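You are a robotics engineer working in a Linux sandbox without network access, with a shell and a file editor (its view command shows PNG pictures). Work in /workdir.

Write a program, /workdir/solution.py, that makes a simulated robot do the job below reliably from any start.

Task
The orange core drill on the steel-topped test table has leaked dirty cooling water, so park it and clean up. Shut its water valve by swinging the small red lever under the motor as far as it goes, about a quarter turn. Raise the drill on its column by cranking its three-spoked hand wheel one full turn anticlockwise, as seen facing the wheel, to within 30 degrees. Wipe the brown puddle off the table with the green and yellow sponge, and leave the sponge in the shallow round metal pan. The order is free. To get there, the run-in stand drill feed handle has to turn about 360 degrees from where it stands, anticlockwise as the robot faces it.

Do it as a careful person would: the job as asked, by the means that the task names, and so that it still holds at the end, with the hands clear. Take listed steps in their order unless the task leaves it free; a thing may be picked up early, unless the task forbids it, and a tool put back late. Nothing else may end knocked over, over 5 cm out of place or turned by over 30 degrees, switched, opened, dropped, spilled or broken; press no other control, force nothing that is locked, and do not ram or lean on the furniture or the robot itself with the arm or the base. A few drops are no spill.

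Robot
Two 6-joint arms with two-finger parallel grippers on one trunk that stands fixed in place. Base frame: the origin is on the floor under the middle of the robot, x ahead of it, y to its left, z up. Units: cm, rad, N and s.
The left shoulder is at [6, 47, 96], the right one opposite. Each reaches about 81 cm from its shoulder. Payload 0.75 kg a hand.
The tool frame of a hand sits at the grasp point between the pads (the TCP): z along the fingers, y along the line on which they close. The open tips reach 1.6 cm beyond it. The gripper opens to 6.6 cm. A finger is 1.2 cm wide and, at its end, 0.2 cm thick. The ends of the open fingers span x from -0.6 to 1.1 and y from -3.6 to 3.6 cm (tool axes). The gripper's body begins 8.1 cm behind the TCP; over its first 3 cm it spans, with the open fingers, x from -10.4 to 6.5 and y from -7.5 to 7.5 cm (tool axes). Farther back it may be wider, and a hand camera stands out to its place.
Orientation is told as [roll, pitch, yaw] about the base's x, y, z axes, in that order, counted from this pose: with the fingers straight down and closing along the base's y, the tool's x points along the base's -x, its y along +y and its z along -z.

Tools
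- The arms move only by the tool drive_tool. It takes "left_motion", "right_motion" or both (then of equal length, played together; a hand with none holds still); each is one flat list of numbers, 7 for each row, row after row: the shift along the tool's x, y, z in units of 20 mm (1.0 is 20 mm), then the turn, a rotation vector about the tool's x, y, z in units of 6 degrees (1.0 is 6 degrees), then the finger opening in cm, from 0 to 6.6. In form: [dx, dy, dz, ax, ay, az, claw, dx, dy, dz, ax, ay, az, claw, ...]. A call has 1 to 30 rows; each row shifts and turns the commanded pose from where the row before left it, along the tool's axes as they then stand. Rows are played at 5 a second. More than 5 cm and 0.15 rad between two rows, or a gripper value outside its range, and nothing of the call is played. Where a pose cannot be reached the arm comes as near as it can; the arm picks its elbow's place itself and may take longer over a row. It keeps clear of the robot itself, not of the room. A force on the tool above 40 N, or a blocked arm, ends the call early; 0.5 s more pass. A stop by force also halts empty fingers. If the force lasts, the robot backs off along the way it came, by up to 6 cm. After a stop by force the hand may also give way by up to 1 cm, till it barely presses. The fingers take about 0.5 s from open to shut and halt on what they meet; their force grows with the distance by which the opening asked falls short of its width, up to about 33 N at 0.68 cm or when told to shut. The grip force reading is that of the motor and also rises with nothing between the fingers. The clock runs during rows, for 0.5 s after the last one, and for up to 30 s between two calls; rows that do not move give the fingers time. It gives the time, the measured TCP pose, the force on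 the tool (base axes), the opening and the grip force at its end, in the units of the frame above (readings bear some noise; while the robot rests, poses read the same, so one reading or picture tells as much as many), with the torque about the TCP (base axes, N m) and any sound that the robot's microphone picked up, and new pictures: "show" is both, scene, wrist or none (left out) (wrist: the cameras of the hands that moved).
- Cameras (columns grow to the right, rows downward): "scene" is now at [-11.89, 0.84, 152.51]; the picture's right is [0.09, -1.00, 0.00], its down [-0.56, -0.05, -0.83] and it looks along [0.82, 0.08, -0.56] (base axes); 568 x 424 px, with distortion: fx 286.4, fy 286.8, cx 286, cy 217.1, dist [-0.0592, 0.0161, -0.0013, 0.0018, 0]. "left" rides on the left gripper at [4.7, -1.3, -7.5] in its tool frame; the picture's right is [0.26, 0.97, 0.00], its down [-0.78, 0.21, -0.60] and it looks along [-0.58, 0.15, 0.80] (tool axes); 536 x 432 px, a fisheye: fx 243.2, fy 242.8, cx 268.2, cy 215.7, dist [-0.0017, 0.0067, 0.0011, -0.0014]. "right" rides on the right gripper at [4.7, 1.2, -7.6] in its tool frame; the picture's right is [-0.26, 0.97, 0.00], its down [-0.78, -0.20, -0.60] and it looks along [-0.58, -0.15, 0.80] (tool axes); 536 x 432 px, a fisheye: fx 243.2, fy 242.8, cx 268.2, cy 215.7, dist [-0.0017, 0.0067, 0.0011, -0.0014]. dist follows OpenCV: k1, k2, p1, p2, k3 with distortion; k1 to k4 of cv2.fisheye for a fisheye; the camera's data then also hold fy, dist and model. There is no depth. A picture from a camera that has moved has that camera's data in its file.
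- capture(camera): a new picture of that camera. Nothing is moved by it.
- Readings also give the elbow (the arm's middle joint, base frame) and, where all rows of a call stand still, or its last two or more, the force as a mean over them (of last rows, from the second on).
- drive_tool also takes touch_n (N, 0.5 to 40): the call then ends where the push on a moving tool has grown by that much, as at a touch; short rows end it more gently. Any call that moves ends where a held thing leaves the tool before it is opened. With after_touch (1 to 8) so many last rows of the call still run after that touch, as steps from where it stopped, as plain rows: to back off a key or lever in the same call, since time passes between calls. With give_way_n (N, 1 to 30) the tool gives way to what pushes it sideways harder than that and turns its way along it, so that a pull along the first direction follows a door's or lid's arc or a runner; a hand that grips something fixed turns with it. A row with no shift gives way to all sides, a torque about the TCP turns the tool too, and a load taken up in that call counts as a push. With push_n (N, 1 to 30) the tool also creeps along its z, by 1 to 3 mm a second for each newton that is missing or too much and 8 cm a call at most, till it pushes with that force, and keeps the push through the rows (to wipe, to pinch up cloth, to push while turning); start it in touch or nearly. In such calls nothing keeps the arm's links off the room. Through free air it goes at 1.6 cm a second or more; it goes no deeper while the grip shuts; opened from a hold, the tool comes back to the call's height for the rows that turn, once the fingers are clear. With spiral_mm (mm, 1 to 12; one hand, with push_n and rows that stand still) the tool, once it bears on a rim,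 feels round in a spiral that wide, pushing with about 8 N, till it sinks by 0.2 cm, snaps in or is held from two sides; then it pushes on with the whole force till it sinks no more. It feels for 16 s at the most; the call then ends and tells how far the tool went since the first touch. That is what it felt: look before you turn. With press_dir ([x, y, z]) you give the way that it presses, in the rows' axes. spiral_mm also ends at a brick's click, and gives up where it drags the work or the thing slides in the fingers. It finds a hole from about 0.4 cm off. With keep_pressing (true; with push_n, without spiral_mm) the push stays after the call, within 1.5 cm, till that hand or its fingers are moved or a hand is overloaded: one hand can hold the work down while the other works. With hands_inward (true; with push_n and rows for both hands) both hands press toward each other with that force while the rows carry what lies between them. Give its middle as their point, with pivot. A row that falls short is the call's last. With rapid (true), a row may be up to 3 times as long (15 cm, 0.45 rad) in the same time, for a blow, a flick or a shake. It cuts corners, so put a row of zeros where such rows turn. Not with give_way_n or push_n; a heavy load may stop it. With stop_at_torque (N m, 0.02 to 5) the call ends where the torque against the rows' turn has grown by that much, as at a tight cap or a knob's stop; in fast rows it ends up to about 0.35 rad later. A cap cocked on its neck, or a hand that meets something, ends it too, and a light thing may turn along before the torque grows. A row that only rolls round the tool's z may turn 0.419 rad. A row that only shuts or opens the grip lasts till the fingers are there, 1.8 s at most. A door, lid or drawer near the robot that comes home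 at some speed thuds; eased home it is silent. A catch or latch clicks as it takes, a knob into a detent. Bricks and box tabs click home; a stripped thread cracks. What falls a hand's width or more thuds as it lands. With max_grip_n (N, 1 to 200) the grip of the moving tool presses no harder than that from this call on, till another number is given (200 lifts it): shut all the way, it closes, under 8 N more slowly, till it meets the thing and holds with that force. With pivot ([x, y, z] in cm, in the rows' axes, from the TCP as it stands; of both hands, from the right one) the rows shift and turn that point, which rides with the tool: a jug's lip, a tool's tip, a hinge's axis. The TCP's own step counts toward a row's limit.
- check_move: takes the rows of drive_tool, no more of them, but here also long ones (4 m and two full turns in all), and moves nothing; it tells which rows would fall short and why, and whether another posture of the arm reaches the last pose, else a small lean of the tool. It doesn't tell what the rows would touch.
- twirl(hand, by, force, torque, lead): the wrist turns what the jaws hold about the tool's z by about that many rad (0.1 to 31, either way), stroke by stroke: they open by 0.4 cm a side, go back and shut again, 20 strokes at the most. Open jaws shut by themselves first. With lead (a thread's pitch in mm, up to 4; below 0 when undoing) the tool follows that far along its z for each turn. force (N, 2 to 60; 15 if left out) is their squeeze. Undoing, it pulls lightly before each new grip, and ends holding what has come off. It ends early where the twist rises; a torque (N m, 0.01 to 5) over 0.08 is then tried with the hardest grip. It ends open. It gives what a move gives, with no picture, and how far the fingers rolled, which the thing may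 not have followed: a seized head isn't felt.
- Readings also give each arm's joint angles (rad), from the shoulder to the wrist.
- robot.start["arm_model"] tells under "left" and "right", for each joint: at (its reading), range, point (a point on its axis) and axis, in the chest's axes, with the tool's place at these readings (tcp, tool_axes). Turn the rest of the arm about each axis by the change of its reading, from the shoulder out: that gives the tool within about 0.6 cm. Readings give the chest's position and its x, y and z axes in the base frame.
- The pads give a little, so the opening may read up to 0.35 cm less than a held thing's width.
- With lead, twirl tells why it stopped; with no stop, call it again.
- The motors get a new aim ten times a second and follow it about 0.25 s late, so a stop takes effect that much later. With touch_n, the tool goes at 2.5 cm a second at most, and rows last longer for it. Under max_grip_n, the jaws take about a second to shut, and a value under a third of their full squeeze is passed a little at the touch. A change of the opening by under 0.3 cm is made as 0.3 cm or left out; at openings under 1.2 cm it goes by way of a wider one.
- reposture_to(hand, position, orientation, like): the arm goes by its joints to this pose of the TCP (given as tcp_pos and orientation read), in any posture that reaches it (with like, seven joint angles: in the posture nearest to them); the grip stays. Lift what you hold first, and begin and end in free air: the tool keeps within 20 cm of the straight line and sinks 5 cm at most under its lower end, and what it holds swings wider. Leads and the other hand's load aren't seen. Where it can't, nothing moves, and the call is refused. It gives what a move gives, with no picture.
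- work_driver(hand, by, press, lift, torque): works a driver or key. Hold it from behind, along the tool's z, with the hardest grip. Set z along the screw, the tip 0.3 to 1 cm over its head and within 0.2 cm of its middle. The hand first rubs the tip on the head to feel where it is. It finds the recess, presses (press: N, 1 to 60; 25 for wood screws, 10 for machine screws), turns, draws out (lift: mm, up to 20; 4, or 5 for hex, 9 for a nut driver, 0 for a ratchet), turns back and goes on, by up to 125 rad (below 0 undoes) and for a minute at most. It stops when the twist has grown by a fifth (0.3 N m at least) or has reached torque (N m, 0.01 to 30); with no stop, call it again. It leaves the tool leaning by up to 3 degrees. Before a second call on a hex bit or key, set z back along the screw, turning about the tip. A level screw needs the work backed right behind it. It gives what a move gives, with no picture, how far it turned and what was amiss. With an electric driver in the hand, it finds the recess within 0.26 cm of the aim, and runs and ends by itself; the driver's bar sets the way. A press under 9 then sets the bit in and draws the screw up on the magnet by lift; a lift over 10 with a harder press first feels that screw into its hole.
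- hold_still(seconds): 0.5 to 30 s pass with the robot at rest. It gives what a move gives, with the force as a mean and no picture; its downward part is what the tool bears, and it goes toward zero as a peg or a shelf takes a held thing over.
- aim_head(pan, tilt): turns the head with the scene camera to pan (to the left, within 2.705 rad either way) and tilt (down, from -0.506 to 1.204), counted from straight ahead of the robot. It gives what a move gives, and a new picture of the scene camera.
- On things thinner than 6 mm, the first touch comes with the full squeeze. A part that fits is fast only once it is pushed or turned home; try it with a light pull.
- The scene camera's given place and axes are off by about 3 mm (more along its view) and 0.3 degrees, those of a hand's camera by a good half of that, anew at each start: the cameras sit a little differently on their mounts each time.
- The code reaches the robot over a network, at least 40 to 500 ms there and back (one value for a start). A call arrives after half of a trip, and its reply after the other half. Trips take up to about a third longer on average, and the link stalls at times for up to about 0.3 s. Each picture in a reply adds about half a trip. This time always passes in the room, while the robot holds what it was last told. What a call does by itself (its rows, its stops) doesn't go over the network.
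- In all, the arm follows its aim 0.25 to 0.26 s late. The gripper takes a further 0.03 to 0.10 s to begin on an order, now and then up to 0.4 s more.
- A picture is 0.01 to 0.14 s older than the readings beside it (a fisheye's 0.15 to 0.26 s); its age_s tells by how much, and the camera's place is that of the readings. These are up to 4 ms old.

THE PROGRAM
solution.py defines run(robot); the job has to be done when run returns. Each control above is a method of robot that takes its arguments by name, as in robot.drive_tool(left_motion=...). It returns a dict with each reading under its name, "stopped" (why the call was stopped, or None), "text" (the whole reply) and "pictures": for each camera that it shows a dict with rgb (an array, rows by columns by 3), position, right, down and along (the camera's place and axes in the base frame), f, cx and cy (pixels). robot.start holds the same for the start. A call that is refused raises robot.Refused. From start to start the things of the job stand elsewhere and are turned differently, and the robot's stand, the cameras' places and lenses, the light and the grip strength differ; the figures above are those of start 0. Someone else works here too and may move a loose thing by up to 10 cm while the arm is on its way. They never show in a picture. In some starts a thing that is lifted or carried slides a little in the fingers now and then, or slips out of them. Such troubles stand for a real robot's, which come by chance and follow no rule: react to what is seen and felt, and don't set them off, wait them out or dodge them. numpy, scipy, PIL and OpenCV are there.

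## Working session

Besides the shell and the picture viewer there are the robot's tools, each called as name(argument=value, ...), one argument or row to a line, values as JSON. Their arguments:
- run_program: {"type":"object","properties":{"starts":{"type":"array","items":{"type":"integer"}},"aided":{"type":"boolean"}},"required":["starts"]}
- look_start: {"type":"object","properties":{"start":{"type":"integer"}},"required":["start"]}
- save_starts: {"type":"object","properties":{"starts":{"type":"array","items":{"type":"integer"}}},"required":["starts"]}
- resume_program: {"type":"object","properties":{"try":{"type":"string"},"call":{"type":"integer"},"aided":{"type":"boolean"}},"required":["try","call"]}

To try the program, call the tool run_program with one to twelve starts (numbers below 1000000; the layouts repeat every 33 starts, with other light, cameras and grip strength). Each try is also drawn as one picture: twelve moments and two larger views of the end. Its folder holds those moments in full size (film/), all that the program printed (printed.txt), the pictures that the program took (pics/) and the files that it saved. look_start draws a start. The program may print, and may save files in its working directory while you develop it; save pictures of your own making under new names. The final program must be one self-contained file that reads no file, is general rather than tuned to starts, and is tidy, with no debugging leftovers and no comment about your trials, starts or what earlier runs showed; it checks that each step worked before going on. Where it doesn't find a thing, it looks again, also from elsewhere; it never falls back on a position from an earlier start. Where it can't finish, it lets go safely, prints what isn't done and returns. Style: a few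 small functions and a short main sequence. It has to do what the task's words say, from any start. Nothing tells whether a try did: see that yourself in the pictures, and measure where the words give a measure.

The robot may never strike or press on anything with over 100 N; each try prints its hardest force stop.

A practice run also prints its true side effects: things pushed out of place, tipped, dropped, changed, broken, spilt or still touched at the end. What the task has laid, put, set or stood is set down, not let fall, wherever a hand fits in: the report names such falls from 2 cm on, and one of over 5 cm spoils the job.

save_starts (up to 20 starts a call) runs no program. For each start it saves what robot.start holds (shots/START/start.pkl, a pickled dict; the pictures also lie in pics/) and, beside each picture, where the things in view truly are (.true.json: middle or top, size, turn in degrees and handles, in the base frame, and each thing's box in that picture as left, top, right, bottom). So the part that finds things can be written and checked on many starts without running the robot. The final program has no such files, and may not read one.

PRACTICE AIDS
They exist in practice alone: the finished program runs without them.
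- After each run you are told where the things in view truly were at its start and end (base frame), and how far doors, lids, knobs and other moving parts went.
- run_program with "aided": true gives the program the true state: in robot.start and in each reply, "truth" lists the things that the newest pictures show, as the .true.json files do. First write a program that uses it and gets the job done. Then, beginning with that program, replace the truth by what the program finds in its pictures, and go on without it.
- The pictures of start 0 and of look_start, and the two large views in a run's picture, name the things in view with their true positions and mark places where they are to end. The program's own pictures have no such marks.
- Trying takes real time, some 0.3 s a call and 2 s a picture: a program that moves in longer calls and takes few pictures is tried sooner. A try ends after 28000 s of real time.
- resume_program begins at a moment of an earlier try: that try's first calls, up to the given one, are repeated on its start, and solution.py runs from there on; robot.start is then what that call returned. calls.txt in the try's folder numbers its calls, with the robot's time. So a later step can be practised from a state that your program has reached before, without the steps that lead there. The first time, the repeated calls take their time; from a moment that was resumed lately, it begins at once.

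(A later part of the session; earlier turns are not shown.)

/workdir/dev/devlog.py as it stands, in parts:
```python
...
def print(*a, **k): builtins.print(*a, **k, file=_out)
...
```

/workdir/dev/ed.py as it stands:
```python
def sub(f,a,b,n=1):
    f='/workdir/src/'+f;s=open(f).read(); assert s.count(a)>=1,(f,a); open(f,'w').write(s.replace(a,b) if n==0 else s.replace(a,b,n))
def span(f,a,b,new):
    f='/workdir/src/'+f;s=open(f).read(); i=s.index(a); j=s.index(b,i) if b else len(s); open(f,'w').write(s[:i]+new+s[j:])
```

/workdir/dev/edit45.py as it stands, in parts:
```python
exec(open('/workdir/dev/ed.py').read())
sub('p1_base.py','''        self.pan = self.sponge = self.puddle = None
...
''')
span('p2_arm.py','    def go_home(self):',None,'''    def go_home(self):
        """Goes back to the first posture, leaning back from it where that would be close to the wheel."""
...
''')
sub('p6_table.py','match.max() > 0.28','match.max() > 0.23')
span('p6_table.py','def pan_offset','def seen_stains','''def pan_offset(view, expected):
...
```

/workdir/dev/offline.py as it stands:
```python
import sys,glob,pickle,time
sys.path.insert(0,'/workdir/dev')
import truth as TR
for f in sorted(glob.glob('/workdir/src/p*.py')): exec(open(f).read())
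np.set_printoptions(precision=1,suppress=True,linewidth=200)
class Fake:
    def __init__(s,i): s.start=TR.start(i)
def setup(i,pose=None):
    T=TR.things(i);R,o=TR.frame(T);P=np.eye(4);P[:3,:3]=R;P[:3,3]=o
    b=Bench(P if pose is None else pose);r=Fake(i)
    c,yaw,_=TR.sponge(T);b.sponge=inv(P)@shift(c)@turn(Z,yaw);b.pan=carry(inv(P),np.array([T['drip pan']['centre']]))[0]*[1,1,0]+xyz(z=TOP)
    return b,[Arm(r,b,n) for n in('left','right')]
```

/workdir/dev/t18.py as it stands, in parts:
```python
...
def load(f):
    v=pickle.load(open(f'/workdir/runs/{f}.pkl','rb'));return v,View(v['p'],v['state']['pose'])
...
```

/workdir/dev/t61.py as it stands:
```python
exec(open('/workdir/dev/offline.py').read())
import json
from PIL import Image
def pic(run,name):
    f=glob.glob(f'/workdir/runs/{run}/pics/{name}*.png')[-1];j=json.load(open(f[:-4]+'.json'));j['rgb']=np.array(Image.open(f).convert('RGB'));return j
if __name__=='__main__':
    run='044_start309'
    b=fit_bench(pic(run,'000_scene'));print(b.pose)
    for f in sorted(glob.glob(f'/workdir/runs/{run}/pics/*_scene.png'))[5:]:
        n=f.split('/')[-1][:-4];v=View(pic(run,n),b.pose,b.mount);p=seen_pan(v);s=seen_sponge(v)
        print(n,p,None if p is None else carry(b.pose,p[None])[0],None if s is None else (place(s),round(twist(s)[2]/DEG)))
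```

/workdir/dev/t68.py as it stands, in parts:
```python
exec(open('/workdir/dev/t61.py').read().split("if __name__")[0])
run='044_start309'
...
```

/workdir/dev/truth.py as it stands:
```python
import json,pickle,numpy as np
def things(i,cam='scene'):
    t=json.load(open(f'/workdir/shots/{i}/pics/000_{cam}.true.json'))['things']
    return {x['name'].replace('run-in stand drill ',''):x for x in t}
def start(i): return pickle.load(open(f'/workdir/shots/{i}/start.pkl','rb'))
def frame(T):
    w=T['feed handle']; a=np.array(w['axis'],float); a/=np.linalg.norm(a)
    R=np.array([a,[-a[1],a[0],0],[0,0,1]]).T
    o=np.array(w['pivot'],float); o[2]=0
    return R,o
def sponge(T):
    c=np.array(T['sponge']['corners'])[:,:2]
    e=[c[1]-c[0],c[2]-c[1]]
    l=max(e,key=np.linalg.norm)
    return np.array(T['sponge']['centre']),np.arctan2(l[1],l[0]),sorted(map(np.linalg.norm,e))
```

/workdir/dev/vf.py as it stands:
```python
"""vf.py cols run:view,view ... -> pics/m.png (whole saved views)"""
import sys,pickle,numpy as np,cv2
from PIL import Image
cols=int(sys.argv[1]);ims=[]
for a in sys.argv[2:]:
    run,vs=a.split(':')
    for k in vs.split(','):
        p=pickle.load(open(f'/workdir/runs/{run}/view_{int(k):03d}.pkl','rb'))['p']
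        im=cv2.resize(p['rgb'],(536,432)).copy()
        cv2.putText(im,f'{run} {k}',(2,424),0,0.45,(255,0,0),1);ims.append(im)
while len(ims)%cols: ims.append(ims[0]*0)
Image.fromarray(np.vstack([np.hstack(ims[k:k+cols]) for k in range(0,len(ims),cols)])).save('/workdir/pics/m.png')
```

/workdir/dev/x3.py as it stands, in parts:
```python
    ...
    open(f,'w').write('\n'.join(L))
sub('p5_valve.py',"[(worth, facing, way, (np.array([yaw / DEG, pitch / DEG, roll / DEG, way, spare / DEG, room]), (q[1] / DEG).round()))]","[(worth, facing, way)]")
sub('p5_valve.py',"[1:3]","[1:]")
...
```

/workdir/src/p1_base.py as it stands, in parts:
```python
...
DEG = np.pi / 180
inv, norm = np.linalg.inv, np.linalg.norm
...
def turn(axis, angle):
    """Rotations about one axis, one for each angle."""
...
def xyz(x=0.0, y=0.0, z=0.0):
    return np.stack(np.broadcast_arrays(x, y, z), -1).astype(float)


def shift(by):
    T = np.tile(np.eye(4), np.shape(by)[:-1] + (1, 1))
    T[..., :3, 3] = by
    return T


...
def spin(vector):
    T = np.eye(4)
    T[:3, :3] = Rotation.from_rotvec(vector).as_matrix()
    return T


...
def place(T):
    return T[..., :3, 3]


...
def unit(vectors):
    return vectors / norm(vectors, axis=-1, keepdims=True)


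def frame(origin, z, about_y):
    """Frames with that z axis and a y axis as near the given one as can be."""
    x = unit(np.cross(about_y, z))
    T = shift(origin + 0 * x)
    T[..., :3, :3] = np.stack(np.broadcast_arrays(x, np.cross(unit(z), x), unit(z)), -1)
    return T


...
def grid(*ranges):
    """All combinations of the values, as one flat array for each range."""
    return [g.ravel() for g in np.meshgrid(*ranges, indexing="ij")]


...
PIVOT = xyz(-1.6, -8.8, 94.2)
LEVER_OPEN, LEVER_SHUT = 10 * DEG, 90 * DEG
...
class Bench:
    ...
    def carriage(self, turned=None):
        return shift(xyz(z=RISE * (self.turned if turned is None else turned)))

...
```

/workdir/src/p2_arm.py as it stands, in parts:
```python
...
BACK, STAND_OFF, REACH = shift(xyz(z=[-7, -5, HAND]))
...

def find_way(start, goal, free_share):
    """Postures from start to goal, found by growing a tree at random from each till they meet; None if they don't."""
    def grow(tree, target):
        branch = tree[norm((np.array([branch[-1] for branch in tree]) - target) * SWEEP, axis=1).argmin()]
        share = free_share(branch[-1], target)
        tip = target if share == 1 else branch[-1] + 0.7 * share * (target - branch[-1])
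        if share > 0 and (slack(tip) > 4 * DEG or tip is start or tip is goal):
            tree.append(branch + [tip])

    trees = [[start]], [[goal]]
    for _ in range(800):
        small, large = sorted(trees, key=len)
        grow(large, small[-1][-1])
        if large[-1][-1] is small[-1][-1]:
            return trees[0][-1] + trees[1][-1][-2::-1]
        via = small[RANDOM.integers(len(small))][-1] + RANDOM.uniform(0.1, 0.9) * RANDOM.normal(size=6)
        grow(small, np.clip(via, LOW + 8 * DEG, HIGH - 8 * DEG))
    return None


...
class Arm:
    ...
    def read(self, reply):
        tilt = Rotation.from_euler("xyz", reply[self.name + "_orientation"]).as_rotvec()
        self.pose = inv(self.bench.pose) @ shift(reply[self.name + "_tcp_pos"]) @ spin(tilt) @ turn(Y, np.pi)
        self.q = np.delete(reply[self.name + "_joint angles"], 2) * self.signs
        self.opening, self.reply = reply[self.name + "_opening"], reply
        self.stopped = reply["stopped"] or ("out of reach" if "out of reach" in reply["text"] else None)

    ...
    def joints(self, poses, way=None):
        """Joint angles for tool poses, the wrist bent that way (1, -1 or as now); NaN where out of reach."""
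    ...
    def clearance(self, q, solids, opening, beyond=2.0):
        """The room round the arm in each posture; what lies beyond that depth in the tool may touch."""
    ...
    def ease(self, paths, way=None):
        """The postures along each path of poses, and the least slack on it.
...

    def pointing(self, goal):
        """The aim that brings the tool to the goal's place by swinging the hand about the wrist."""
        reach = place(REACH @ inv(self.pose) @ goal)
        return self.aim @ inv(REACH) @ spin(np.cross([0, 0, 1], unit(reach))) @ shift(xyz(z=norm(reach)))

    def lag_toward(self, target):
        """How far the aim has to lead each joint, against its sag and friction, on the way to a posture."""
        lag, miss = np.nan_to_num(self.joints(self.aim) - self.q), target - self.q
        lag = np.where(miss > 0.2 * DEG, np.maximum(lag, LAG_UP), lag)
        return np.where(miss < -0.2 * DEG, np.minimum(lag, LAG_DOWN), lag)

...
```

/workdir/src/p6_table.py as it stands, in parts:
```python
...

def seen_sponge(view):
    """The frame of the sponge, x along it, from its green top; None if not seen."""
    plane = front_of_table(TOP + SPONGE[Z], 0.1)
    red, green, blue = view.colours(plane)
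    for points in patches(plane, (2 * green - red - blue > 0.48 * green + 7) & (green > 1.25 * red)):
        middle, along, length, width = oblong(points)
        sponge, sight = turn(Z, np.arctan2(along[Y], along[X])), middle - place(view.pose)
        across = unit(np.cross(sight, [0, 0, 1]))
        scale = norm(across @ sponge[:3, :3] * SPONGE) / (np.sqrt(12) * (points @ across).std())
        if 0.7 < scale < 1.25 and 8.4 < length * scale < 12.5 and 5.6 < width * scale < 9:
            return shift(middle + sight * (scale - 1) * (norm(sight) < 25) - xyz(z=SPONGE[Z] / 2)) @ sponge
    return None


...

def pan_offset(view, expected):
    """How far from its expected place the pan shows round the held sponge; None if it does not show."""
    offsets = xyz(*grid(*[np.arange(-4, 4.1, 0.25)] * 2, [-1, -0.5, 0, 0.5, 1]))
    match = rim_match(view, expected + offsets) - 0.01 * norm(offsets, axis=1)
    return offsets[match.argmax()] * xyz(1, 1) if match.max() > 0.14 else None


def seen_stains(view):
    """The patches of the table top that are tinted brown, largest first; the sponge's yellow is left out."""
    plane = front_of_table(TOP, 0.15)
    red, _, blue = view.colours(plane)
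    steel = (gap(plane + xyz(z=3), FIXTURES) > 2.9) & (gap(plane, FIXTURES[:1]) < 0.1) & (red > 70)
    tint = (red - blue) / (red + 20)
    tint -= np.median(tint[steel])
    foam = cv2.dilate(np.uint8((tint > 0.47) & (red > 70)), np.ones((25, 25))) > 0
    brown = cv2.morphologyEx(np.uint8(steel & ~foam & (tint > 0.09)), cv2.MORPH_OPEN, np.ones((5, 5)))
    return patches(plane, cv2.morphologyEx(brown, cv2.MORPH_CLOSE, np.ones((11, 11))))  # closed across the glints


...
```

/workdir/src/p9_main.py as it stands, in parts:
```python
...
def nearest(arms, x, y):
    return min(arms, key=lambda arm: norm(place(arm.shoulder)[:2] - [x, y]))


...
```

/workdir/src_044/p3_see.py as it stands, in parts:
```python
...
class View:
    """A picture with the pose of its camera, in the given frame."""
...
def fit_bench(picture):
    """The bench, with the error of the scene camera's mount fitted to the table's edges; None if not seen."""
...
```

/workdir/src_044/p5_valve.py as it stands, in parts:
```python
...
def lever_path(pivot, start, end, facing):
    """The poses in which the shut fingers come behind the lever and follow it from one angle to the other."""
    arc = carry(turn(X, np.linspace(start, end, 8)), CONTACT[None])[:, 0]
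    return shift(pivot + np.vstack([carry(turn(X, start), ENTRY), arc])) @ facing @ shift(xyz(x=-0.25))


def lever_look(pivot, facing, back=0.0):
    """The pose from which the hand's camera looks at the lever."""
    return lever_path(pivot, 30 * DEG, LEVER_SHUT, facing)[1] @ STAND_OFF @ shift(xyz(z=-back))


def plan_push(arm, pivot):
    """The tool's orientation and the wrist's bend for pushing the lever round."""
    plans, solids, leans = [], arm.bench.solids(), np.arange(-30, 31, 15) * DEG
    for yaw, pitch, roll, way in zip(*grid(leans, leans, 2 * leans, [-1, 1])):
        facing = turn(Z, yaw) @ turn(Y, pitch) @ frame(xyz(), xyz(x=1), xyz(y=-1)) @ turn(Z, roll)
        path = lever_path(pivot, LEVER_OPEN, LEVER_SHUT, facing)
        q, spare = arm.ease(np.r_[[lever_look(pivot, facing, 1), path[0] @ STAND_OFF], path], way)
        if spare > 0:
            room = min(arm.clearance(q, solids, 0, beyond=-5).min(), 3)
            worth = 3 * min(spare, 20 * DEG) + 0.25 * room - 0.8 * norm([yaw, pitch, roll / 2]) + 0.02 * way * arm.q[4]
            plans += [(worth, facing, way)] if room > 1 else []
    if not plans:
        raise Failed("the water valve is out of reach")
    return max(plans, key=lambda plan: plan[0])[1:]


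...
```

```bash
cd /workdir; cut -c1-175 runs/050_start270/log.txt | tail -16; python3 dev/vf.py 2 050_start270:3,4
```

```text
148.6 r move<shut_valve    n4 [-5.2 -7.3 98.2] lag [0.1 0.4 0.4] F [  3  -6 -16] op 6.6 [-95  17 160 101 104   3] valve 80.0 
      view 2 right hand_view<shut_valve valve 80.0
   > seen_lever [-0.5 -1.   0.2] 7.1
150.8 r grip<push_lever<sh n3 [-5.3 -7.2 98.2] lag [0.1 0.3 0.4] F [  2  -6 -15] op 0.0 [-94  16 161 101 104   2] valve 80.0 
152.2 r move<push_lever<sh n3 [-3.2 -9.1 98.2] lag [ 0.2 -0.   0.1] F [-5  4  8] op 0.0 [-93  18 155 103 104   6] valve 80.0 
153.6 r move<push_lever<sh n3 [-1.2 -8.1 98.5] lag [0.1 0.  0.9] F [ -3   1 -13] op 0.0 [-87  17 154 110 102   9] valve 80.0 
155.2 r push_lever<shut_va n4 [-1.1 -7.8 98.8] lag [-0.1  0.5  1.7] F [ -9  -5 -18] op 0.0 [-86  17 154 110 102  10] valve 80.0 
156.5 r push_lever<shut_va n3 [-1.1 -6.9 99. ] lag [-0.1  0.7  1.4] F [ -5  -6 -26] op 0.0 [-85  16 154 110 102  10] valve 70.5 
158.0 r push_lever<shut_va n3 [-1.1 -5.5 99.5] lag [-0.1  0.4  0.9] F [  0  -1 -14] op 0.0 [-82  15 153 109 103  10] valve 40.4 
159.2 r push_lever<shut_va n2 [ -1.1  -4.3 100. ] lag [-0.1  0.1  0.9] F [ -2  -1 -11] op 0.0 [-80  14 153 109 103   9] valve 22.7 
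160.3 r push_lever<shut_va n2 [ -1.2  -3.7 100.3] lag [-0.   0.3  1.2] F [-10  -6 -16] op 0.0 [-79  14 153 110 104  10] valve 15.3 
161.8 r push_lever<shut_va n2 [ -1.1  -3.7 100.6] lag [-0.1  1.   1.7] F [ 1 -1 -1] op 0.0 [-78  14 153 111 104  11] valve 8.3 STOP 2 : F at 41 N 
164.0 r push_lever<shut_va n7 [ -1.   -3.3 101. ] lag [-0.2  0.9  2.4] F [ 0  2 -2] op 0.0 [-77  14 153 112 105  14] valve 4.0 STOP 7 : F at 40 N 
166.2 r push_lever<shut_va n9 [ -1.1  -3.2 101.2] lag [-0.2  1.   3.2] F [-1  1 -2] op 0.0 [-76  14 154 113 106  15] valve 0.5 STOP 8 : F at 44 N 
      view 3 right hand_view<push_lever<shut_valve valve 0.5
      view 4 scene scene_view<push_lever<shut_valve valve 0.5
```

View /workdir/pics/m.png

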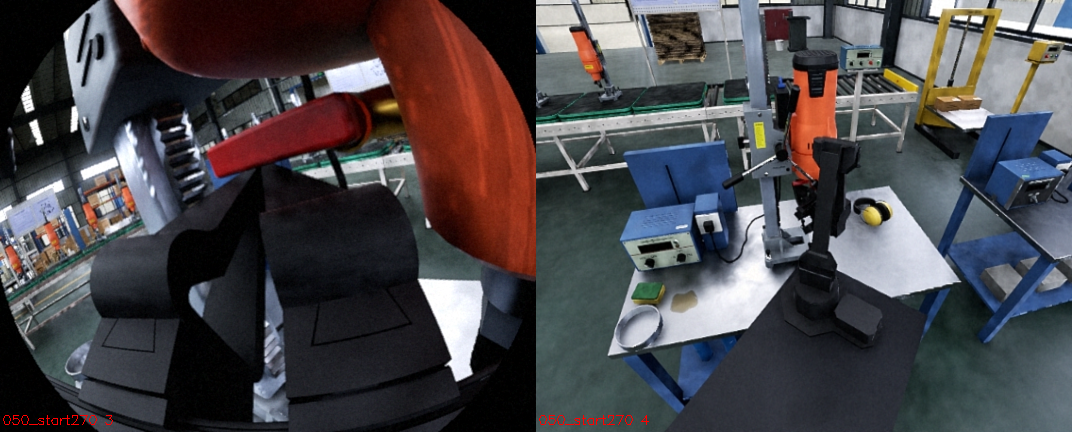

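```bash
cd /workdir; for r in runs/03[0-7]_* runs/041_* runs/049_*; do [ -f $r/log.txt ] && s=$(grep "> seen_lever" $r/log.txt | awk '{printf "%s ",$NF}') && [ -n "$s" ] && echo -n "${r##*/0}: $s $(grep -oE 'valve -?[0-9.]+' $r/log.txt | tail -1 | cut -c6-) | " | sed 's/start//'; done; echo
```

```text
37_193: 6.3 8.7 87.9   | 37_200: 11.3 92.2   | 37_203: 10.5 90.0   | 37_210: 11.3 90.0   | 37_215: 6.6 7.1 90.0   | 37_219: 11.3 11.3 90.0   | 37_229: 9.5 8.1 90.0   | 41_105: 5.7 5.7 76.0 87.1   0.0 | 41_138: 5.7 8.1 63.4 87.7   0.0 | 41_171: 5.7 7.1 90.0   0.4 | 41_51: 7.8 90.0   0.0 | 41_53: 10.3 10.3 90.0   1.4 | 41_72: 5.7 7.1 69.9 90.0   0.0 | 41_86: 13.0 13.1 77.5 77.5 92.7   0.0 | 41_94: 7.1 87.4   0.0 | 49_270: 5.7 6.3 85.6   | 49_309: 11.3 69.4 91.8   | 49_400: 6.3 86.8   | 49_401: 10.6 90.0   | 49_403: 7.1 8.5 90.0   | 49_404: 14.0 93.4   | 49_405: 11.3 9.5 90.0   | 49_406: 12.5 13.1 92.7   | 
```

```bash
cd /workdir; cat > dev/t70.py <<'E'
exec(open('/workdir/dev/offline.py').read())
def pointed(pose,goal):
    reach=place(REACH@inv(pose)@goal)
    return inv(REACH)@spin(np.cross([0,0,1],unit(reach)))@shift(xyz(z=norm(reach)))
def plans(arm,pivot,new,cap=3,w=0.25):
    out,solids,leans=[],arm.bench.solids(),np.arange(-30,31,15)*DEG
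    for yaw,pitch,roll,way in zip(*grid(leans,leans,(2*leans if new<2 else np.arange(-90,91,30)*DEG),[-1,1])):
        facing=turn(Z,yaw)@turn(Y,pitch)@frame(xyz(),xyz(x=1),xyz(y=-1))@turn(Z,roll)
        path=lever_path(pivot,LEVER_OPEN,LEVER_SHUT,facing);sw=np.array([path[0]@pointed(path[0],p) for p in path])
        q,spare=arm.ease(np.r_[[lever_look(pivot,facing,1),path[0]@STAND_OFF],sw if new else path],way)
        if spare>0:
            room=min(arm.clearance(q,solids,0,beyond=-5).min(),cap)
            worth=3*min(spare,20*DEG)+w*room-0.8*norm([yaw,pitch,roll/2])+0.02*way*arm.q[4]
            true=arm.clearance(arm.joints(sw,way),solids,0,beyond=-4).min()
            if room>(1 if not new else 0): out.append((round(worth,2),[int(round(x/DEG)) for x in(yaw,pitch,roll)],int(way),'spare %.0f room %.1f true %.1f'%(spare/DEG,room,true)))
    return sorted(out,reverse=True)
seen=set()
for i in range(33):
    b,arms=setup(i);a=nearest(arms,-25,0);key=tuple(place(a.shoulder).round())
    if key in seen: continue
    seen.add(key);b.turned=352*DEG
    piv=PIVOT+place(b.carriage())
    print(i,a.name[0],place(a.shoulder)[:2],plans(a,piv,0)[:1],plans(a,piv,1)[:1])
    if i==6:
        for p in plans(a,piv,2)[:10]: print('     ',p)
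E
python3 dev/t70.py | sed 's/np.float64//g'
```

```text
0 r [-69.  -22.8] [((1.47), [-15, 0, 0], 1, 'spare 24 room 2.4 true 2.5')] [((1.51), [-15, 0, 0], 1, 'spare 24 room 2.5 true 2.5')]
2 r [-69.  -17.8] [((1.54), [-15, -15, 0], 1, 'spare 21 room 3.0 true 3.4')] [((1.46), [0, -15, -30], -1, 'spare 22 room 3.0 true 2.6')]
6 r [-32.5  -4.8] [((1.11), [30, -15, 0], 1, 'spare 20 room 2.0 true 0.9')] [((0.89), [-30, 15, 0], 1, 'spare 14 room 2.3 true 2.3')]
      ((0.89), [-30, 15, 0], 1, 'spare 14 room 2.3 true 2.3')
      ((0.82), [15, -15, -30], 1, 'spare 11 room 2.3 true 1.8')
      ((0.81), [-30, 15, 0], -1, 'spare 14 room 2.3 true 2.3')
      ((0.78), [30, 0, 0], 1, 'spare 23 room 0.4 true 0.4')
      ((0.78), [30, 0, -30], 1, 'spare 23 room 0.7 true 0.4')
      ((0.77), [-30, 15, 30], 1, 'spare 15 room 1.9 true 1.9')
      ((0.76), [30, -15, 0], 1, 'spare 18 room 0.9 true 0.9')
      ((0.75), [30, 0, 30], 1, 'spare 22 room 0.5 true 0.5')
      ((0.73), [30, 0, -60], 1, 'spare 23 room 1.0 true 0.5')
      ((0.72), [30, -15, -30], 1, 'spare 19 room 0.9 true 0.9')
12 r [-64.  -22.8] [((1.54), [-15, -15, 0], 1, 'spare 25 room 3.0 true 3.4')] [((1.51), [-15, 0, 0], 1, 'spare 23 room 2.5 true 2.5')]
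18 r [-69.  -27.8] [((1.52), [0, -15, 0], 1, 'spare 19 room 2.9 true 2.7')] [((1.51), [-15, 0, 0], 1, 'spare 22 room 2.5 true 2.5')]
20 r [-74.  -22.8] [((1.33), [0, 0, 0], 1, 'spare 18 room 1.4 true 1.4')] [((1.27), [-15, 0, 0], 1, 'spare 15 room 2.5 true 2.5')]
28 l [-42.5  48.2] [((1.15), [-15, 0, 0], 1, 'spare 11 room 3.0 true 3.0')] [((1.36), [-30, 0, 30], 1, 'spare 20 room 3.0 true 3.0')]
```

```bash
cd /workdir; cat > dev/edit46.py <<'E'
exec(open('/workdir/dev/ed.py').read())
span('p2_arm.py','    def pointing(self, goal):','    def lag_toward','''    def pointing(self, goal):
        """The aim that brings the tool to the goal's place by the wrist."""
        return self.aim @ wrist_swing(self.pose, goal)

''')
sub('p2_arm.py','def find_way(','''def wrist_swing(pose, goal):
    """The step that takes a tool from its pose to the goal's place by swinging the hand about the wrist."""
    reach = place(REACH @ inv(pose) @ goal)
    return inv(REACH) @ spin(np.cross([0, 0, 1], unit(reach))) @ shift(xyz(z=norm(reach)))


def find_way(''')
sub('p5_valve.py','''        path = lever_path(pivot, LEVER_OPEN, LEVER_SHUT, facing)
        q, spare = arm.ease(np.r_[[lever_look(pivot, facing, 1), path[0] @ STAND_OFF], path], way)
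''','''        entry, *arc = lever_path(pivot, LEVER_OPEN, LEVER_SHUT, facing)
        swing = [entry @ wrist_swing(entry, pose) for pose in arc]
        q, spare = arm.ease(np.array([lever_look(pivot, facing, 1), entry @ STAND_OFF, entry, *swing]), way)
''')
sub('p6_table.py','''    brown = cv2.morphologyEx(np.uint8(steel & ~foam & (tint > 0.09)), cv2.MORPH_OPEN, np.ones((5, 5)))
''','''    brown = cv2.morphologyEx(np.uint8(steel & ~foam & (tint > 0.09) & (blue < 235)), cv2.MORPH_OPEN, np.ones((5, 5)))
''')
E
python3 dev/edit46.py; cat > dev/t71.py <<'E'
exec(open('/workdir/dev/t61.py').read().split("if __name__")[0])
import os
new=seen_stains;exec(open('/workdir/src_044/p6_table.py').read().replace('def seen_stains','def old_stains').replace('def seen_','def o_seen_').replace('def pan_off','def o_pan_off'))
out=[]
for f in sorted(glob.glob('/workdir/runs/0[2-4]*/pics/000_scene.png')):
    run=f.split('/')[3];n=run.split('start')[1]
    if n in [o[0] for o in out]: continue
    p=pic(run,'000_scene');b=fit_bench(p)
    if b is None: continue
    v=View(p,b.pose,b.mount);out.append((n,[len(s) for s in old_stains(v)[:2]],[len(s) for s in new(v)[:2]]))
print(len(out),[o for o in out if o[1]!=o[2]],min(o[2][0] for o in out if o[2]))
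for k in(33,37,41):
    d=pickle.load(open(f'/workdir/runs/049_start403/view_{k:03d}.pkl','rb'));s=d['state'];print([len(x) for x in new(View(d['p'],s['pose'],s['mount']))])
E
python3 dev/t71.py; awk 'length>120{print FILENAME": "FNR}' src/*.py
```

```text
59 [] 1849
[]
[]
[]
```

```bash
cd /workdir; python3 dev/mk.py -; rm -rf src_051; cp -r src src_051
```

```text
(no output)
```

run_program(
  starts=[429,431,435,441,447,449,457,468,440,442],
)

```text
start 429: the program ran to its end; ended at 203 s after 127 calls; force stops 0; side effects: none; picture: runs/051_start429/film.png
truly, at the start (base frame, cm): run-in stand drill water valve middle [73.3, -32.5, 92.1], turned to 80.0 degrees (shut 0.0, open 80.0); run-in stand drill feed handle middle [66.2, -24.2, 108.5], turned to 0.1 degrees (shut 0.0, open 360.0); sponge middle [65.9, 25.9, 73.6]; drip pan middle [51.5, 28.0, 73.5], turned -90.0 degrees
truly, at the end (base frame, cm): run-in stand drill water valve middle [73.3, -30.9, 103.1], turned to 0.0 degrees (shut 0.0, open 80.0); run-in stand drill feed handle middle [66.2, -24.2, 117.3], turned to -359.7 degrees (shut 0.0, open 360.0); sponge middle [51.9, 27.6, 73.9]; drip pan middle [51.4, 27.6, 73.5], turned -90.0 degrees
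truly, parts that move: run-in stand drill water valve turns from 0 (shut) to 80 (open) degrees: 80 at the start, -0 to 80 on the way, 0 at the end; run-in stand drill feed handle turns from 0 (shut) to 360 (open) degrees: 0.1 at the start, -360.5 to 0.5 on the way, -359.7 at the end; run-in stand drill carriage slides from 0 (shut) to 260 (open) mm: -0 at the start, -0.1 to 88.1 on the way, 87.9 at the end; run-in stand drill switch turns from -25 (shut) to 25 (open) degrees: -25 at the start, -25 to -25 on the way, -25 at the end; run-in stand drill carriage lock turns from 0 (shut) to 180 (open) degrees: 0 at the start, 0 to 0 on the way, -0 at the end; run-in stand drill spindle turns from 0 (shut) to 360 (open) degrees: 0 at the start, 0 to 0 on the way, 0 at the end; run-in stand volts dial turns from 0 (shut) to 180 (open) degrees: 0 at the start, 0 to 0 on the way, 0 at the end; run-in stand power switch turns from 0 (shut) to 90 (open) degrees: 0 at the start, 0 to 0 on the way, 0 at the end

start 431: the program ran to its end; ended at 242 s after 165 calls; force stops 3, the hardest at 40 N; side effects: none; picture: runs/051_start431/film.png
truly, at the start (base frame, cm): run-in stand drill water valve middle [73.3, -37.5, 92.1], turned to 80.0 degrees (shut 0.0, open 80.0); run-in stand drill feed handle middle [66.2, -29.2, 108.5], turned to 0.1 degrees (shut 0.0, open 360.0); sponge middle [70.6, 23.8, 73.6]; drip pan middle [51.5, 23.0, 73.5], turned -90.0 degrees
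truly, at the end (base frame, cm): run-in stand drill water valve middle [73.3, -35.9, 103.0], turned to 0.0 degrees (shut 0.0, open 80.0); run-in stand drill feed handle middle [66.2, -29.2, 117.2], turned to -354.1 degrees (shut 0.0, open 360.0); sponge middle [52.0, 22.9, 73.9]; drip pan middle [51.4, 22.8, 73.5], turned -90.0 degrees
truly, parts that move: run-in stand drill water valve turns from 0 (shut) to 80 (open) degrees: 80 at the start, -0 to 80 on the way, 0 at the end; run-in stand drill feed handle turns from 0 (shut) to 360 (open) degrees: 0.1 at the start, -355 to 0.1 on the way, -354.1 at the end; run-in stand drill carriage slides from 0 (shut) to 260 (open) mm: -0 at the start, -0 to 86.7 on the way, 86.5 at the end; run-in stand drill switch turns from -25 (shut) to 25 (open) degrees: -25 at the start, -25 to -25 on the way, -25 at the end; run-in stand drill carriage lock turns from 0 (shut) to 180 (open) degrees: 0 at the start, 0 to 0 on the way, -0 at the end; run-in stand drill spindle turns from 0 (shut) to 360 (open) degrees: 0 at the start, 0 to 0 on the way, 0 at the end; run-in stand power switch turns from 0 (shut) to 90 (open) degrees: 0 at the start, 0 to 0 on the way, 0 at the end; run-in stand volts dial turns from 0 (shut) to 180 (open) degrees: 0 at the start, 0 to 0 on the way, 0 at the end

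start 435: the program ran to its end; ended at 228 s after 141 calls; force stops 2, the hardest at 53 N; side effects: none; picture: runs/051_start435/film.png
truly, at the start (base frame, cm): run-in stand drill water valve middle [25.3, -71.3, 92.1], turned to 80.0 degrees (shut 0.0, open 80.0); run-in stand drill feed handle middle [26.2, -60.4, 108.5], turned to 0.1 degrees (shut 0.0, open 360.0); sponge middle [61.3, -22.1, 73.6]; drip pan middle [52.7, -13.1, 73.5], turned -135.0 degrees; run-in stand drill carriage lock middle [40.0, -59.0, 109.0], turned to 0.0 degrees (shut 0.0, open 180.0); run-in stand drill carriage middle [27.4, -71.6, 110.5], slid to -0.0 (shut 0.0, open 26.0); run-in stand drill plug middle [55.7, -50.1, 86.0], turned -135.0 degrees; run-in stand drill cord middle [46.6, -67.5, 84.8]; run-in stand drill spindle middle [22.6, -76.4, 88.0], turned to 0.0 degrees (shut 0.0, open 360.0)
truly, at the end (base frame, cm): run-in stand drill water valve middle [26.5, -70.2, 102.9], turned to 0.0 degrees (shut 0.0, open 80.0); run-in stand drill feed handle middle [26.2, -60.4, 117.1], turned to -352.6 degrees (shut 0.0, open 360.0); sponge middle [53.1, -13.8, 73.9]; drip pan middle [53.0, -13.6, 73.5], turned -135.0 degrees; run-in stand drill carriage lock middle [40.0, -59.0, 117.6], turned to -0.0 degrees (shut 0.0, open 180.0); run-in stand drill carriage middle [27.4, -71.6, 119.1], slid to 8.62 (shut 0.0, open 26.0); run-in stand drill spindle middle [22.6, -76.4, 96.6], turned to 0.0 degrees (shut 0.0, open 360.0)
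truly, parts that move: run-in stand drill water valve turns from 0 (shut) to 80 (open) degrees: 80 at the start, -0 to 80 on the way, 0 at the end; run-in stand drill feed handle turns from 0 (shut) to 360 (open) degrees: 0.1 at the start, -353.5 to 0.1 on the way, -352.6 at the end; run-in stand drill carriage lock turns from 0 (shut) to 180 (open) degrees: 0 at the start, 0 to 0 on the way, -0 at the end; run-in stand drill carriage slides from 0 (shut) to 260 (open) mm: -0 at the start, -0 to 86.4 on the way, 86.2 at the end; run-in stand drill spindle turns from 0 (shut) to 360 (open) degrees: 0 at the start, 0 to 0 on the way, 0 at the end; run-in stand volts dial turns from 0 (shut) to 180 (open) degrees: 0 at the start, 0 to 0 on the way, 0 at the end; run-in stand drill switch turns from -25 (shut) to 25 (open) degrees: -25 at the start, -25 to -25 on the way, -25 at the end; run-in stand power switch turns from 0 (shut) to 90 (open) degrees: 0 at the start, 0 to 0 on the way, 0 at the end

start 441: the program ran to its end; ended at 254 s after 144 calls; force stops 0; side effects: none; picture: runs/051_start441/film.png
truly, at the start (base frame, cm): run-in stand drill water valve middle [68.3, -32.5, 92.1], turned to 80.0 degrees (shut 0.0, open 80.0); run-in stand drill feed handle middle [61.2, -24.2, 108.5], turned to 0.1 degrees (shut 0.0, open 360.0); sponge middle [61.5, 28.3, 73.6]; drip pan middle [46.5, 28.0, 73.5], turned -90.0 degrees; run-in stand drill carriage middle [70.0, -31.3, 110.5], slid to -0.0 (shut 0.0, open 26.0)
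truly, at the end (base frame, cm): run-in stand drill water valve middle [68.3, -30.9, 103.1], turned to 0.0 degrees (shut 0.0, open 80.0); run-in stand drill feed handle middle [61.2, -24.2, 117.3], turned to -359.4 degrees (shut 0.0, open 360.0); sponge middle [47.4, 28.2, 73.9]; drip pan middle [47.1, 28.1, 73.5], turned -89.0 degrees; run-in stand drill carriage middle [70.0, -31.3, 119.3], slid to 8.78 (shut 0.0, open 26.0); run-in stand drill spindle middle [70.0, -38.0, 96.8], turned to 0.0 degrees (shut 0.0, open 360.0)
truly, parts that move: run-in stand drill water valve turns from 0 (shut) to 80 (open) degrees: 80 at the start, -0 to 80 on the way, 0 at the end; run-in stand drill feed handle turns from 0 (shut) to 360 (open) degrees: 0.1 at the start, -360.2 to 1.2 on the way, -359.4 at the end; run-in stand drill carriage slides from 0 (shut) to 260 (open) mm: -0 at the start, -0.3 to 88 on the way, 87.8 at the end; run-in stand drill switch turns from -25 (shut) to 25 (open) degrees: -25 at the start, -25 to -25 on the way, -25 at the end; run-in stand drill carriage lock turns from 0 (shut) to 180 (open) degrees: 0 at the start, 0 to 0 on the way, -0 at the end; run-in stand drill spindle turns from 0 (shut) to 360 (open) degrees: 0 at the start, 0 to 0 on the way, 0 at the end; run-in stand power switch turns from 0 (shut) to 90 (open) degrees: 0 at the start, 0 to 0 on the way, 0 at the end; run-in stand volts dial turns from 0 (shut) to 180 (open) degrees: 0 at the start, 0 to 0 on the way, 0 at the end

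start 447: the program ran to its end; ended at 228 s after 148 calls; force stops 3, the hardest at 40 N; side effects: none; picture: runs/051_start447/film.png
truly, at the start (base frame, cm): run-in stand drill water valve middle [73.3, -27.5, 92.1], turned to 80.0 degrees (shut 0.0, open 80.0); run-in stand drill feed handle middle [66.2, -19.2, 108.5], turned to 0.1 degrees (shut 0.0, open 360.0); sponge middle [65.9, 36.6, 73.6]; drip pan middle [51.5, 33.0, 73.5], turned -90.0 degrees
truly, at the end (base frame, cm): run-in stand drill water valve middle [73.3, -25.9, 103.0], turned to 0.0 degrees (shut 0.0, open 80.0); run-in stand drill feed handle middle [66.2, -19.2, 117.2], turned to -354.5 degrees (shut 0.0, open 360.0); sponge middle [52.3, 32.8, 73.9]; drip pan middle [52.0, 33.0, 73.5], turned -90.0 degrees
truly, parts that move: run-in stand drill water valve turns from 0 (shut) to 80 (open) degrees: 80 at the start, -0 to 80 on the way, 0 at the end; run-in stand drill feed handle turns from 0 (shut) to 360 (open) degrees: 0.1 at the start, -355.6 to 0.2 on the way, -354.5 at the end; run-in stand drill carriage slides from 0 (shut) to 260 (open) mm: -0 at the start, -0.1 to 86.9 on the way, 86.6 at the end; run-in stand drill switch turns from -25 (shut) to 25 (open) degrees: -25 at the start, -25 to -25 on the way, -25 at the end; run-in stand drill carriage lock turns from 0 (shut) to 180 (open) degrees: 0 at the start, 0 to 0 on the way, -0 at the end; run-in stand drill spindle turns from 0 (shut) to 360 (open) degrees: 0 at the start, 0 to 0 on the way, 0 at the end; run-in stand power switch turns from 0 (shut) to 90 (open) degrees: 0 at the start, 0 to 0 on the way, 0 at the end; run-in stand volts dial turns from 0 (shut) to 180 (open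) degrees: 0 at the start, 0 to 0 on the way, 0 at the end

start 449: the program ran to its end; ended at 322 s after 200 calls; force stops 2, the hardest at 40 N; side effects: drip pan was pushed out of place; picture: runs/051_start449/film.png
truly, at the start (base frame, cm): run-in stand drill water valve middle [78.3, -32.5, 92.1], turned to 80.0 degrees (shut 0.0, open 80.0); run-in stand drill feed handle middle [71.2, -24.2, 108.5], turned to 0.1 degrees (shut 0.0, open 360.0); sponge middle [73.8, 27.7, 73.6]; drip pan middle [56.5, 28.0, 73.5], turned -90.0 degrees
truly, at the end (base frame, cm): run-in stand drill water valve middle [78.3, -30.9, 103.0], turned to 0.0 degrees (shut 0.0, open 80.0); run-in stand drill feed handle middle [71.2, -24.2, 117.2], turned to -357.6 degrees (shut 0.0, open 360.0); sponge middle [52.0, 35.2, 73.9]; drip pan middle [52.1, 35.9, 73.5], turned -91.0 degrees
truly, parts that move: run-in stand drill water valve turns from 0 (shut) to 80 (open) degrees: 80 at the start, -0 to 80 on the way, 0 at the end; run-in stand drill feed handle turns from 0 (shut) to 360 (open) degrees: 0.1 at the start, -358.5 to 1.3 on the way, -357.6 at the end; run-in stand drill carriage slides from 0 (shut) to 260 (open) mm: -0 at the start, -0.3 to 87.6 on the way, 87.4 at the end; run-in stand drill switch turns from -25 (shut) to 25 (open) degrees: -25 at the start, -25 to -25 on the way, -25 at the end; run-in stand drill carriage lock turns from 0 (shut) to 180 (open) degrees: 0 at the start, 0 to 0 on the way, -0 at the end; run-in stand drill spindle turns from 0 (shut) to 360 (open) degrees: 0 at the start, 0 to 0 on the way, 0 at the end; run-in stand volts dial turns from 0 (shut) to 180 (open) degrees: 0 at the start, 0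 to 0 on the way, 0 at the end; run-in stand power switch turns from 0 (shut) to 90 (open) degrees: 0 at the start, 0 to 0 on the way, 0 at the end

start 457: the program ran to its end; ended at 263 s after 181 calls; force stops 3, the hardest at 40 N; side effects: none; picture: runs/051_start457/film.png
truly, at the start (base frame, cm): run-in stand drill water valve middle [74.9, 35.9, 92.1], turned to 80.0 degrees (shut 0.0, open 80.0); run-in stand drill feed handle middle [63.9, 36.8, 108.5], turned to 0.1 degrees (shut 0.0, open 360.0); sponge middle [24.1, 76.2, 73.6]; drip pan middle [16.6, 63.3, 73.5], turned -45.0 degrees; run-in stand drill carriage lock middle [62.5, 50.6, 109.0], turned to 0.0 degrees (shut 0.0, open 180.0); run-in stand drill plug middle [53.6, 66.3, 86.0], turned -45.0 degrees; run-in stand drill switch middle [71.7, 41.8, 123.3], turned to -25.0 degrees (shut -25.0, open 25.0)
truly, at the end (base frame, cm): run-in stand drill water valve middle [73.7, 37.1, 102.9], turned to -0.0 degrees (shut 0.0, open 80.0); run-in stand drill feed handle middle [63.9, 36.8, 117.1], turned to -351.2 degrees (shut 0.0, open 360.0); sponge middle [17.9, 65.0, 73.9]; drip pan middle [17.4, 64.7, 73.5], turned -43.0 degrees; run-in stand drill carriage lock middle [62.5, 50.6, 117.6], turned to -0.0 degrees (shut 0.0, open 180.0); run-in stand drill plug middle [53.6, 66.3, 86.0], turned -45.0 degrees; run-in stand drill switch middle [71.7, 41.8, 131.9], turned to -25.0 degrees (shut -25.0, open 25.0)
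truly, parts that move: run-in stand drill water valve turns from 0 (shut) to 80 (open) degrees: 80 at the start, -0 to 80 on the way, -0 at the end; run-in stand drill feed handle turns from 0 (shut) to 360 (open) degrees: 0.1 at the start, -353.5 to 0.1 on the way, -351.2 at the end; run-in stand drill carriage lock turns from 0 (shut) to 180 (open) degrees: 0 at the start, 0 to 0 on the way, -0 at the end; run-in stand drill switch turns from -25 (shut) to 25 (open) degrees: -25 at the start, -25 to -25 on the way, -25 at the end; run-in stand drill carriage slides from 0 (shut) to 260 (open) mm: -0 at the start, -0 to 86.4 on the way, 85.8 at the end; run-in stand volts dial turns from 0 (shut) to 180 (open) degrees: 0 at the start, 0 to 0 on the way, 0 at the end; run-in stand drill spindle turns from 0 (shut) to 360 (open) degrees: 0 at the start, 0 to 0 on the way, 0 at the end; run-in stand power switch turns from 0 (shut) to 90 (open) degrees: 0 at the start, 0 to 0 on the way, 0 at the end

start 468: the program ran to its end; ended at 273 s after 160 calls; force stops 4, the hardest at 54 N; side effects: none; picture: runs/051_start468/film.png
truly, at the start (base frame, cm): run-in stand drill water valve middle [25.3, -71.3, 92.1], turned to 80.0 degrees (shut 0.0, open 80.0); run-in stand drill feed handle middle [26.2, -60.4, 108.5], turned to 0.1 degrees (shut 0.0, open 360.0); sponge middle [61.3, -22.1, 73.6]; drip pan middle [52.7, -13.1, 73.5], turned -135.0 degrees; run-in stand drill carriage lock middle [40.0, -59.0, 109.0], turned to 0.0 degrees (shut 0.0, open 180.0); run-in stand drill carriage middle [27.4, -71.6, 110.5], slid to -0.0 (shut 0.0, open 26.0); run-in stand drill plug middle [55.7, -50.1, 86.0], turned -135.0 degrees; run-in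 stand drill cord middle [46.6, -67.5, 84.8]; run-in stand drill spindle middle [22.6, -76.4, 88.0], turned to 0.0 degrees (shut 0.0, open 360.0)
truly, at the end (base frame, cm): run-in stand drill water valve middle [26.5, -70.2, 102.9], turned to 0.0 degrees (shut 0.0, open 80.0); run-in stand drill feed handle middle [26.2, -60.4, 117.1], turned to -353.4 degrees (shut 0.0, open 360.0); sponge middle [53.2, -13.7, 73.9]; drip pan middle [53.0, -13.2, 73.5], turned -135.0 degrees; run-in stand drill carriage lock middle [40.0, -59.0, 117.6], turned to -0.0 degrees (shut 0.0, open 180.0); run-in stand drill carriage middle [27.4, -71.6, 119.2], slid to 8.63 (shut 0.0, open 26.0); run-in stand drill spindle middle [22.6, -76.4, 96.7], turned to 0.0 degrees (shut 0.0, open 360.0)
truly, parts that move: run-in stand drill water valve turns from 0 (shut) to 80 (open) degrees: 80 at the start, -0 to 80 on the way, 0 at the end; run-in stand drill feed handle turns from 0 (shut) to 360 (open) degrees: 0.1 at the start, -354.9 to 2 on the way, -353.4 at the end; run-in stand drill carriage lock turns from 0 (shut) to 180 (open) degrees: 0 at the start, 0 to 0 on the way, -0 at the end; run-in stand drill carriage slides from 0 (shut) to 260 (open) mm: -0 at the start, -0.5 to 86.7 on the way, 86.3 at the end; run-in stand drill spindle turns from 0 (shut) to 360 (open) degrees: 0 at the start, 0 to 0 on the way, 0 at the end; run-in stand drill switch turns from -25 (shut) to 25 (open) degrees: -25 at the start, -25 to -25 on the way, -25 at the end; run-in stand volts dial turns from 0 (shut) to 180 (open) degrees: 0 at the start, 0 to 0 on the way, 0 at the end; run-in stand power switch turns from 0 (shut) to 90 (open) degrees: 0 at the start, 0 to 0 on the way, 0 at the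 end

start 440: the program ran to its end; ended at 258 s after 133 calls; force stops 1, the hardest at 40 N; side effects: none; picture: runs/051_start440/film.png
truly, at the start (base frame, cm): run-in stand drill water valve middle [73.3, -32.5, 92.1], turned to 80.0 degrees (shut 0.0, open 80.0); run-in stand drill feed handle middle [66.2, -24.2, 108.5], turned to 0.1 degrees (shut 0.0, open 360.0); sponge middle [68.0, 34.2, 73.6]; drip pan middle [51.9, 30.5, 73.5], turned -162.0 degrees
truly, at the end (base frame, cm): run-in stand drill water valve middle [73.3, -30.9, 102.8], turned to 0.0 degrees (shut 0.0, open 80.0); run-in stand drill feed handle middle [66.2, -24.2, 117.0], turned to -346.7 degrees (shut 0.0, open 360.0); sponge middle [50.6, 30.2, 73.9]; drip pan middle [51.2, 30.4, 73.5], turned -161.0 degrees
truly, parts that move: run-in stand drill water valve turns from 0 (shut) to 80 (open) degrees: 80 at the start, -0 to 80 on the way, 0 at the end; run-in stand drill feed handle turns from 0 (shut) to 360 (open) degrees: 0.1 at the start, -347.5 to 0.3 on the way, -346.7 at the end; run-in stand drill carriage slides from 0 (shut) to 260 (open) mm: -0 at the start, -0.1 to 84.9 on the way, 84.7 at the end; run-in stand drill switch turns from -25 (shut) to 25 (open) degrees: -25 at the start, -25 to -25 on the way, -25 at the end; run-in stand drill carriage lock turns from 0 (shut) to 180 (open) degrees: 0 at the start, 0 to 0 on the way, -0 at the end; run-in stand drill spindle turns from 0 (shut) to 360 (open) degrees: 0 at the start, 0 to 0 on the way, 0 at the end; run-in stand volts dial turns from 0 (shut) to 180 (open) degrees: 0 at the start, 0 to 0 on the way, 0 at the end; run-in stand power switch turns from 0 (shut) to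 90 (open) degrees: 0 at the start, 0 to 0 on the way, 0 at the end

start 442: the program ran to its end; ended at 212 s after 129 calls; force stops 0; side effects: none; picture: runs/051_start442/film.png
truly, at the start (base frame, cm): run-in stand drill water valve middle [68.3, -32.5, 92.1], turned to 80.0 degrees (shut 0.0, open 80.0); run-in stand drill feed handle middle [61.2, -24.2, 108.5], turned to 0.1 degrees (shut 0.0, open 360.0); sponge middle [61.6, 28.7, 73.6]; drip pan middle [46.5, 28.0, 73.5], turned -90.0 degrees; run-in stand drill carriage middle [70.0, -31.3, 110.5], slid to -0.0 (shut 0.0, open 26.0)
truly, at the end (base frame, cm): run-in stand drill water valve middle [68.3, -30.9, 102.9], turned to 0.0 degrees (shut 0.0, open 80.0); run-in stand drill feed handle middle [61.2, -24.2, 117.1], turned to -352.0 degrees (shut 0.0, open 360.0); sponge middle [45.8, 27.4, 73.9]; drip pan middle [46.5, 28.1, 73.5], turned -89.0 degrees; run-in stand drill carriage middle [70.0, -31.3, 119.1], slid to 8.6 (shut 0.0, open 26.0); run-in stand drill spindle middle [70.0, -38.0, 96.6], turned to 0.0 degrees (shut 0.0, open 360.0)
truly, parts that move: run-in stand drill water valve turns from 0 (shut) to 80 (open) degrees: 80 at the start, -0 to 80 on the way, 0 at the end; run-in stand drill feed handle turns from 0 (shut) to 360 (open) degrees: 0.1 at the start, -352.8 to 1.2 on the way, -352 at the end; run-in stand drill carriage slides from 0 (shut) to 260 (open) mm: -0 at the start, -0.3 to 86.2 on the way, 86 at the end; run-in stand drill switch turns from -25 (shut) to 25 (open) degrees: -25 at the start, -25 to -25 on the way, -25 at the end; run-in stand drill carriage lock turns from 0 (shut) to 180 (open) degrees: 0 at the start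, 0 to 0 on the way, -0 at the end; run-in stand drill spindle turns from 0 (shut) to 360 (open) degrees: 0 at the start, 0 to 0 on the way, 0 at the end; run-in stand volts dial turns from 0 (shut) to 180 (open) degrees: 0 at the start, 0 to 0 on the way, 0 at the end; run-in stand power switch turns from 0 (shut) to 90 (open) degrees: 0 at the start, 0 to 0 on the way, 0 at the end
```

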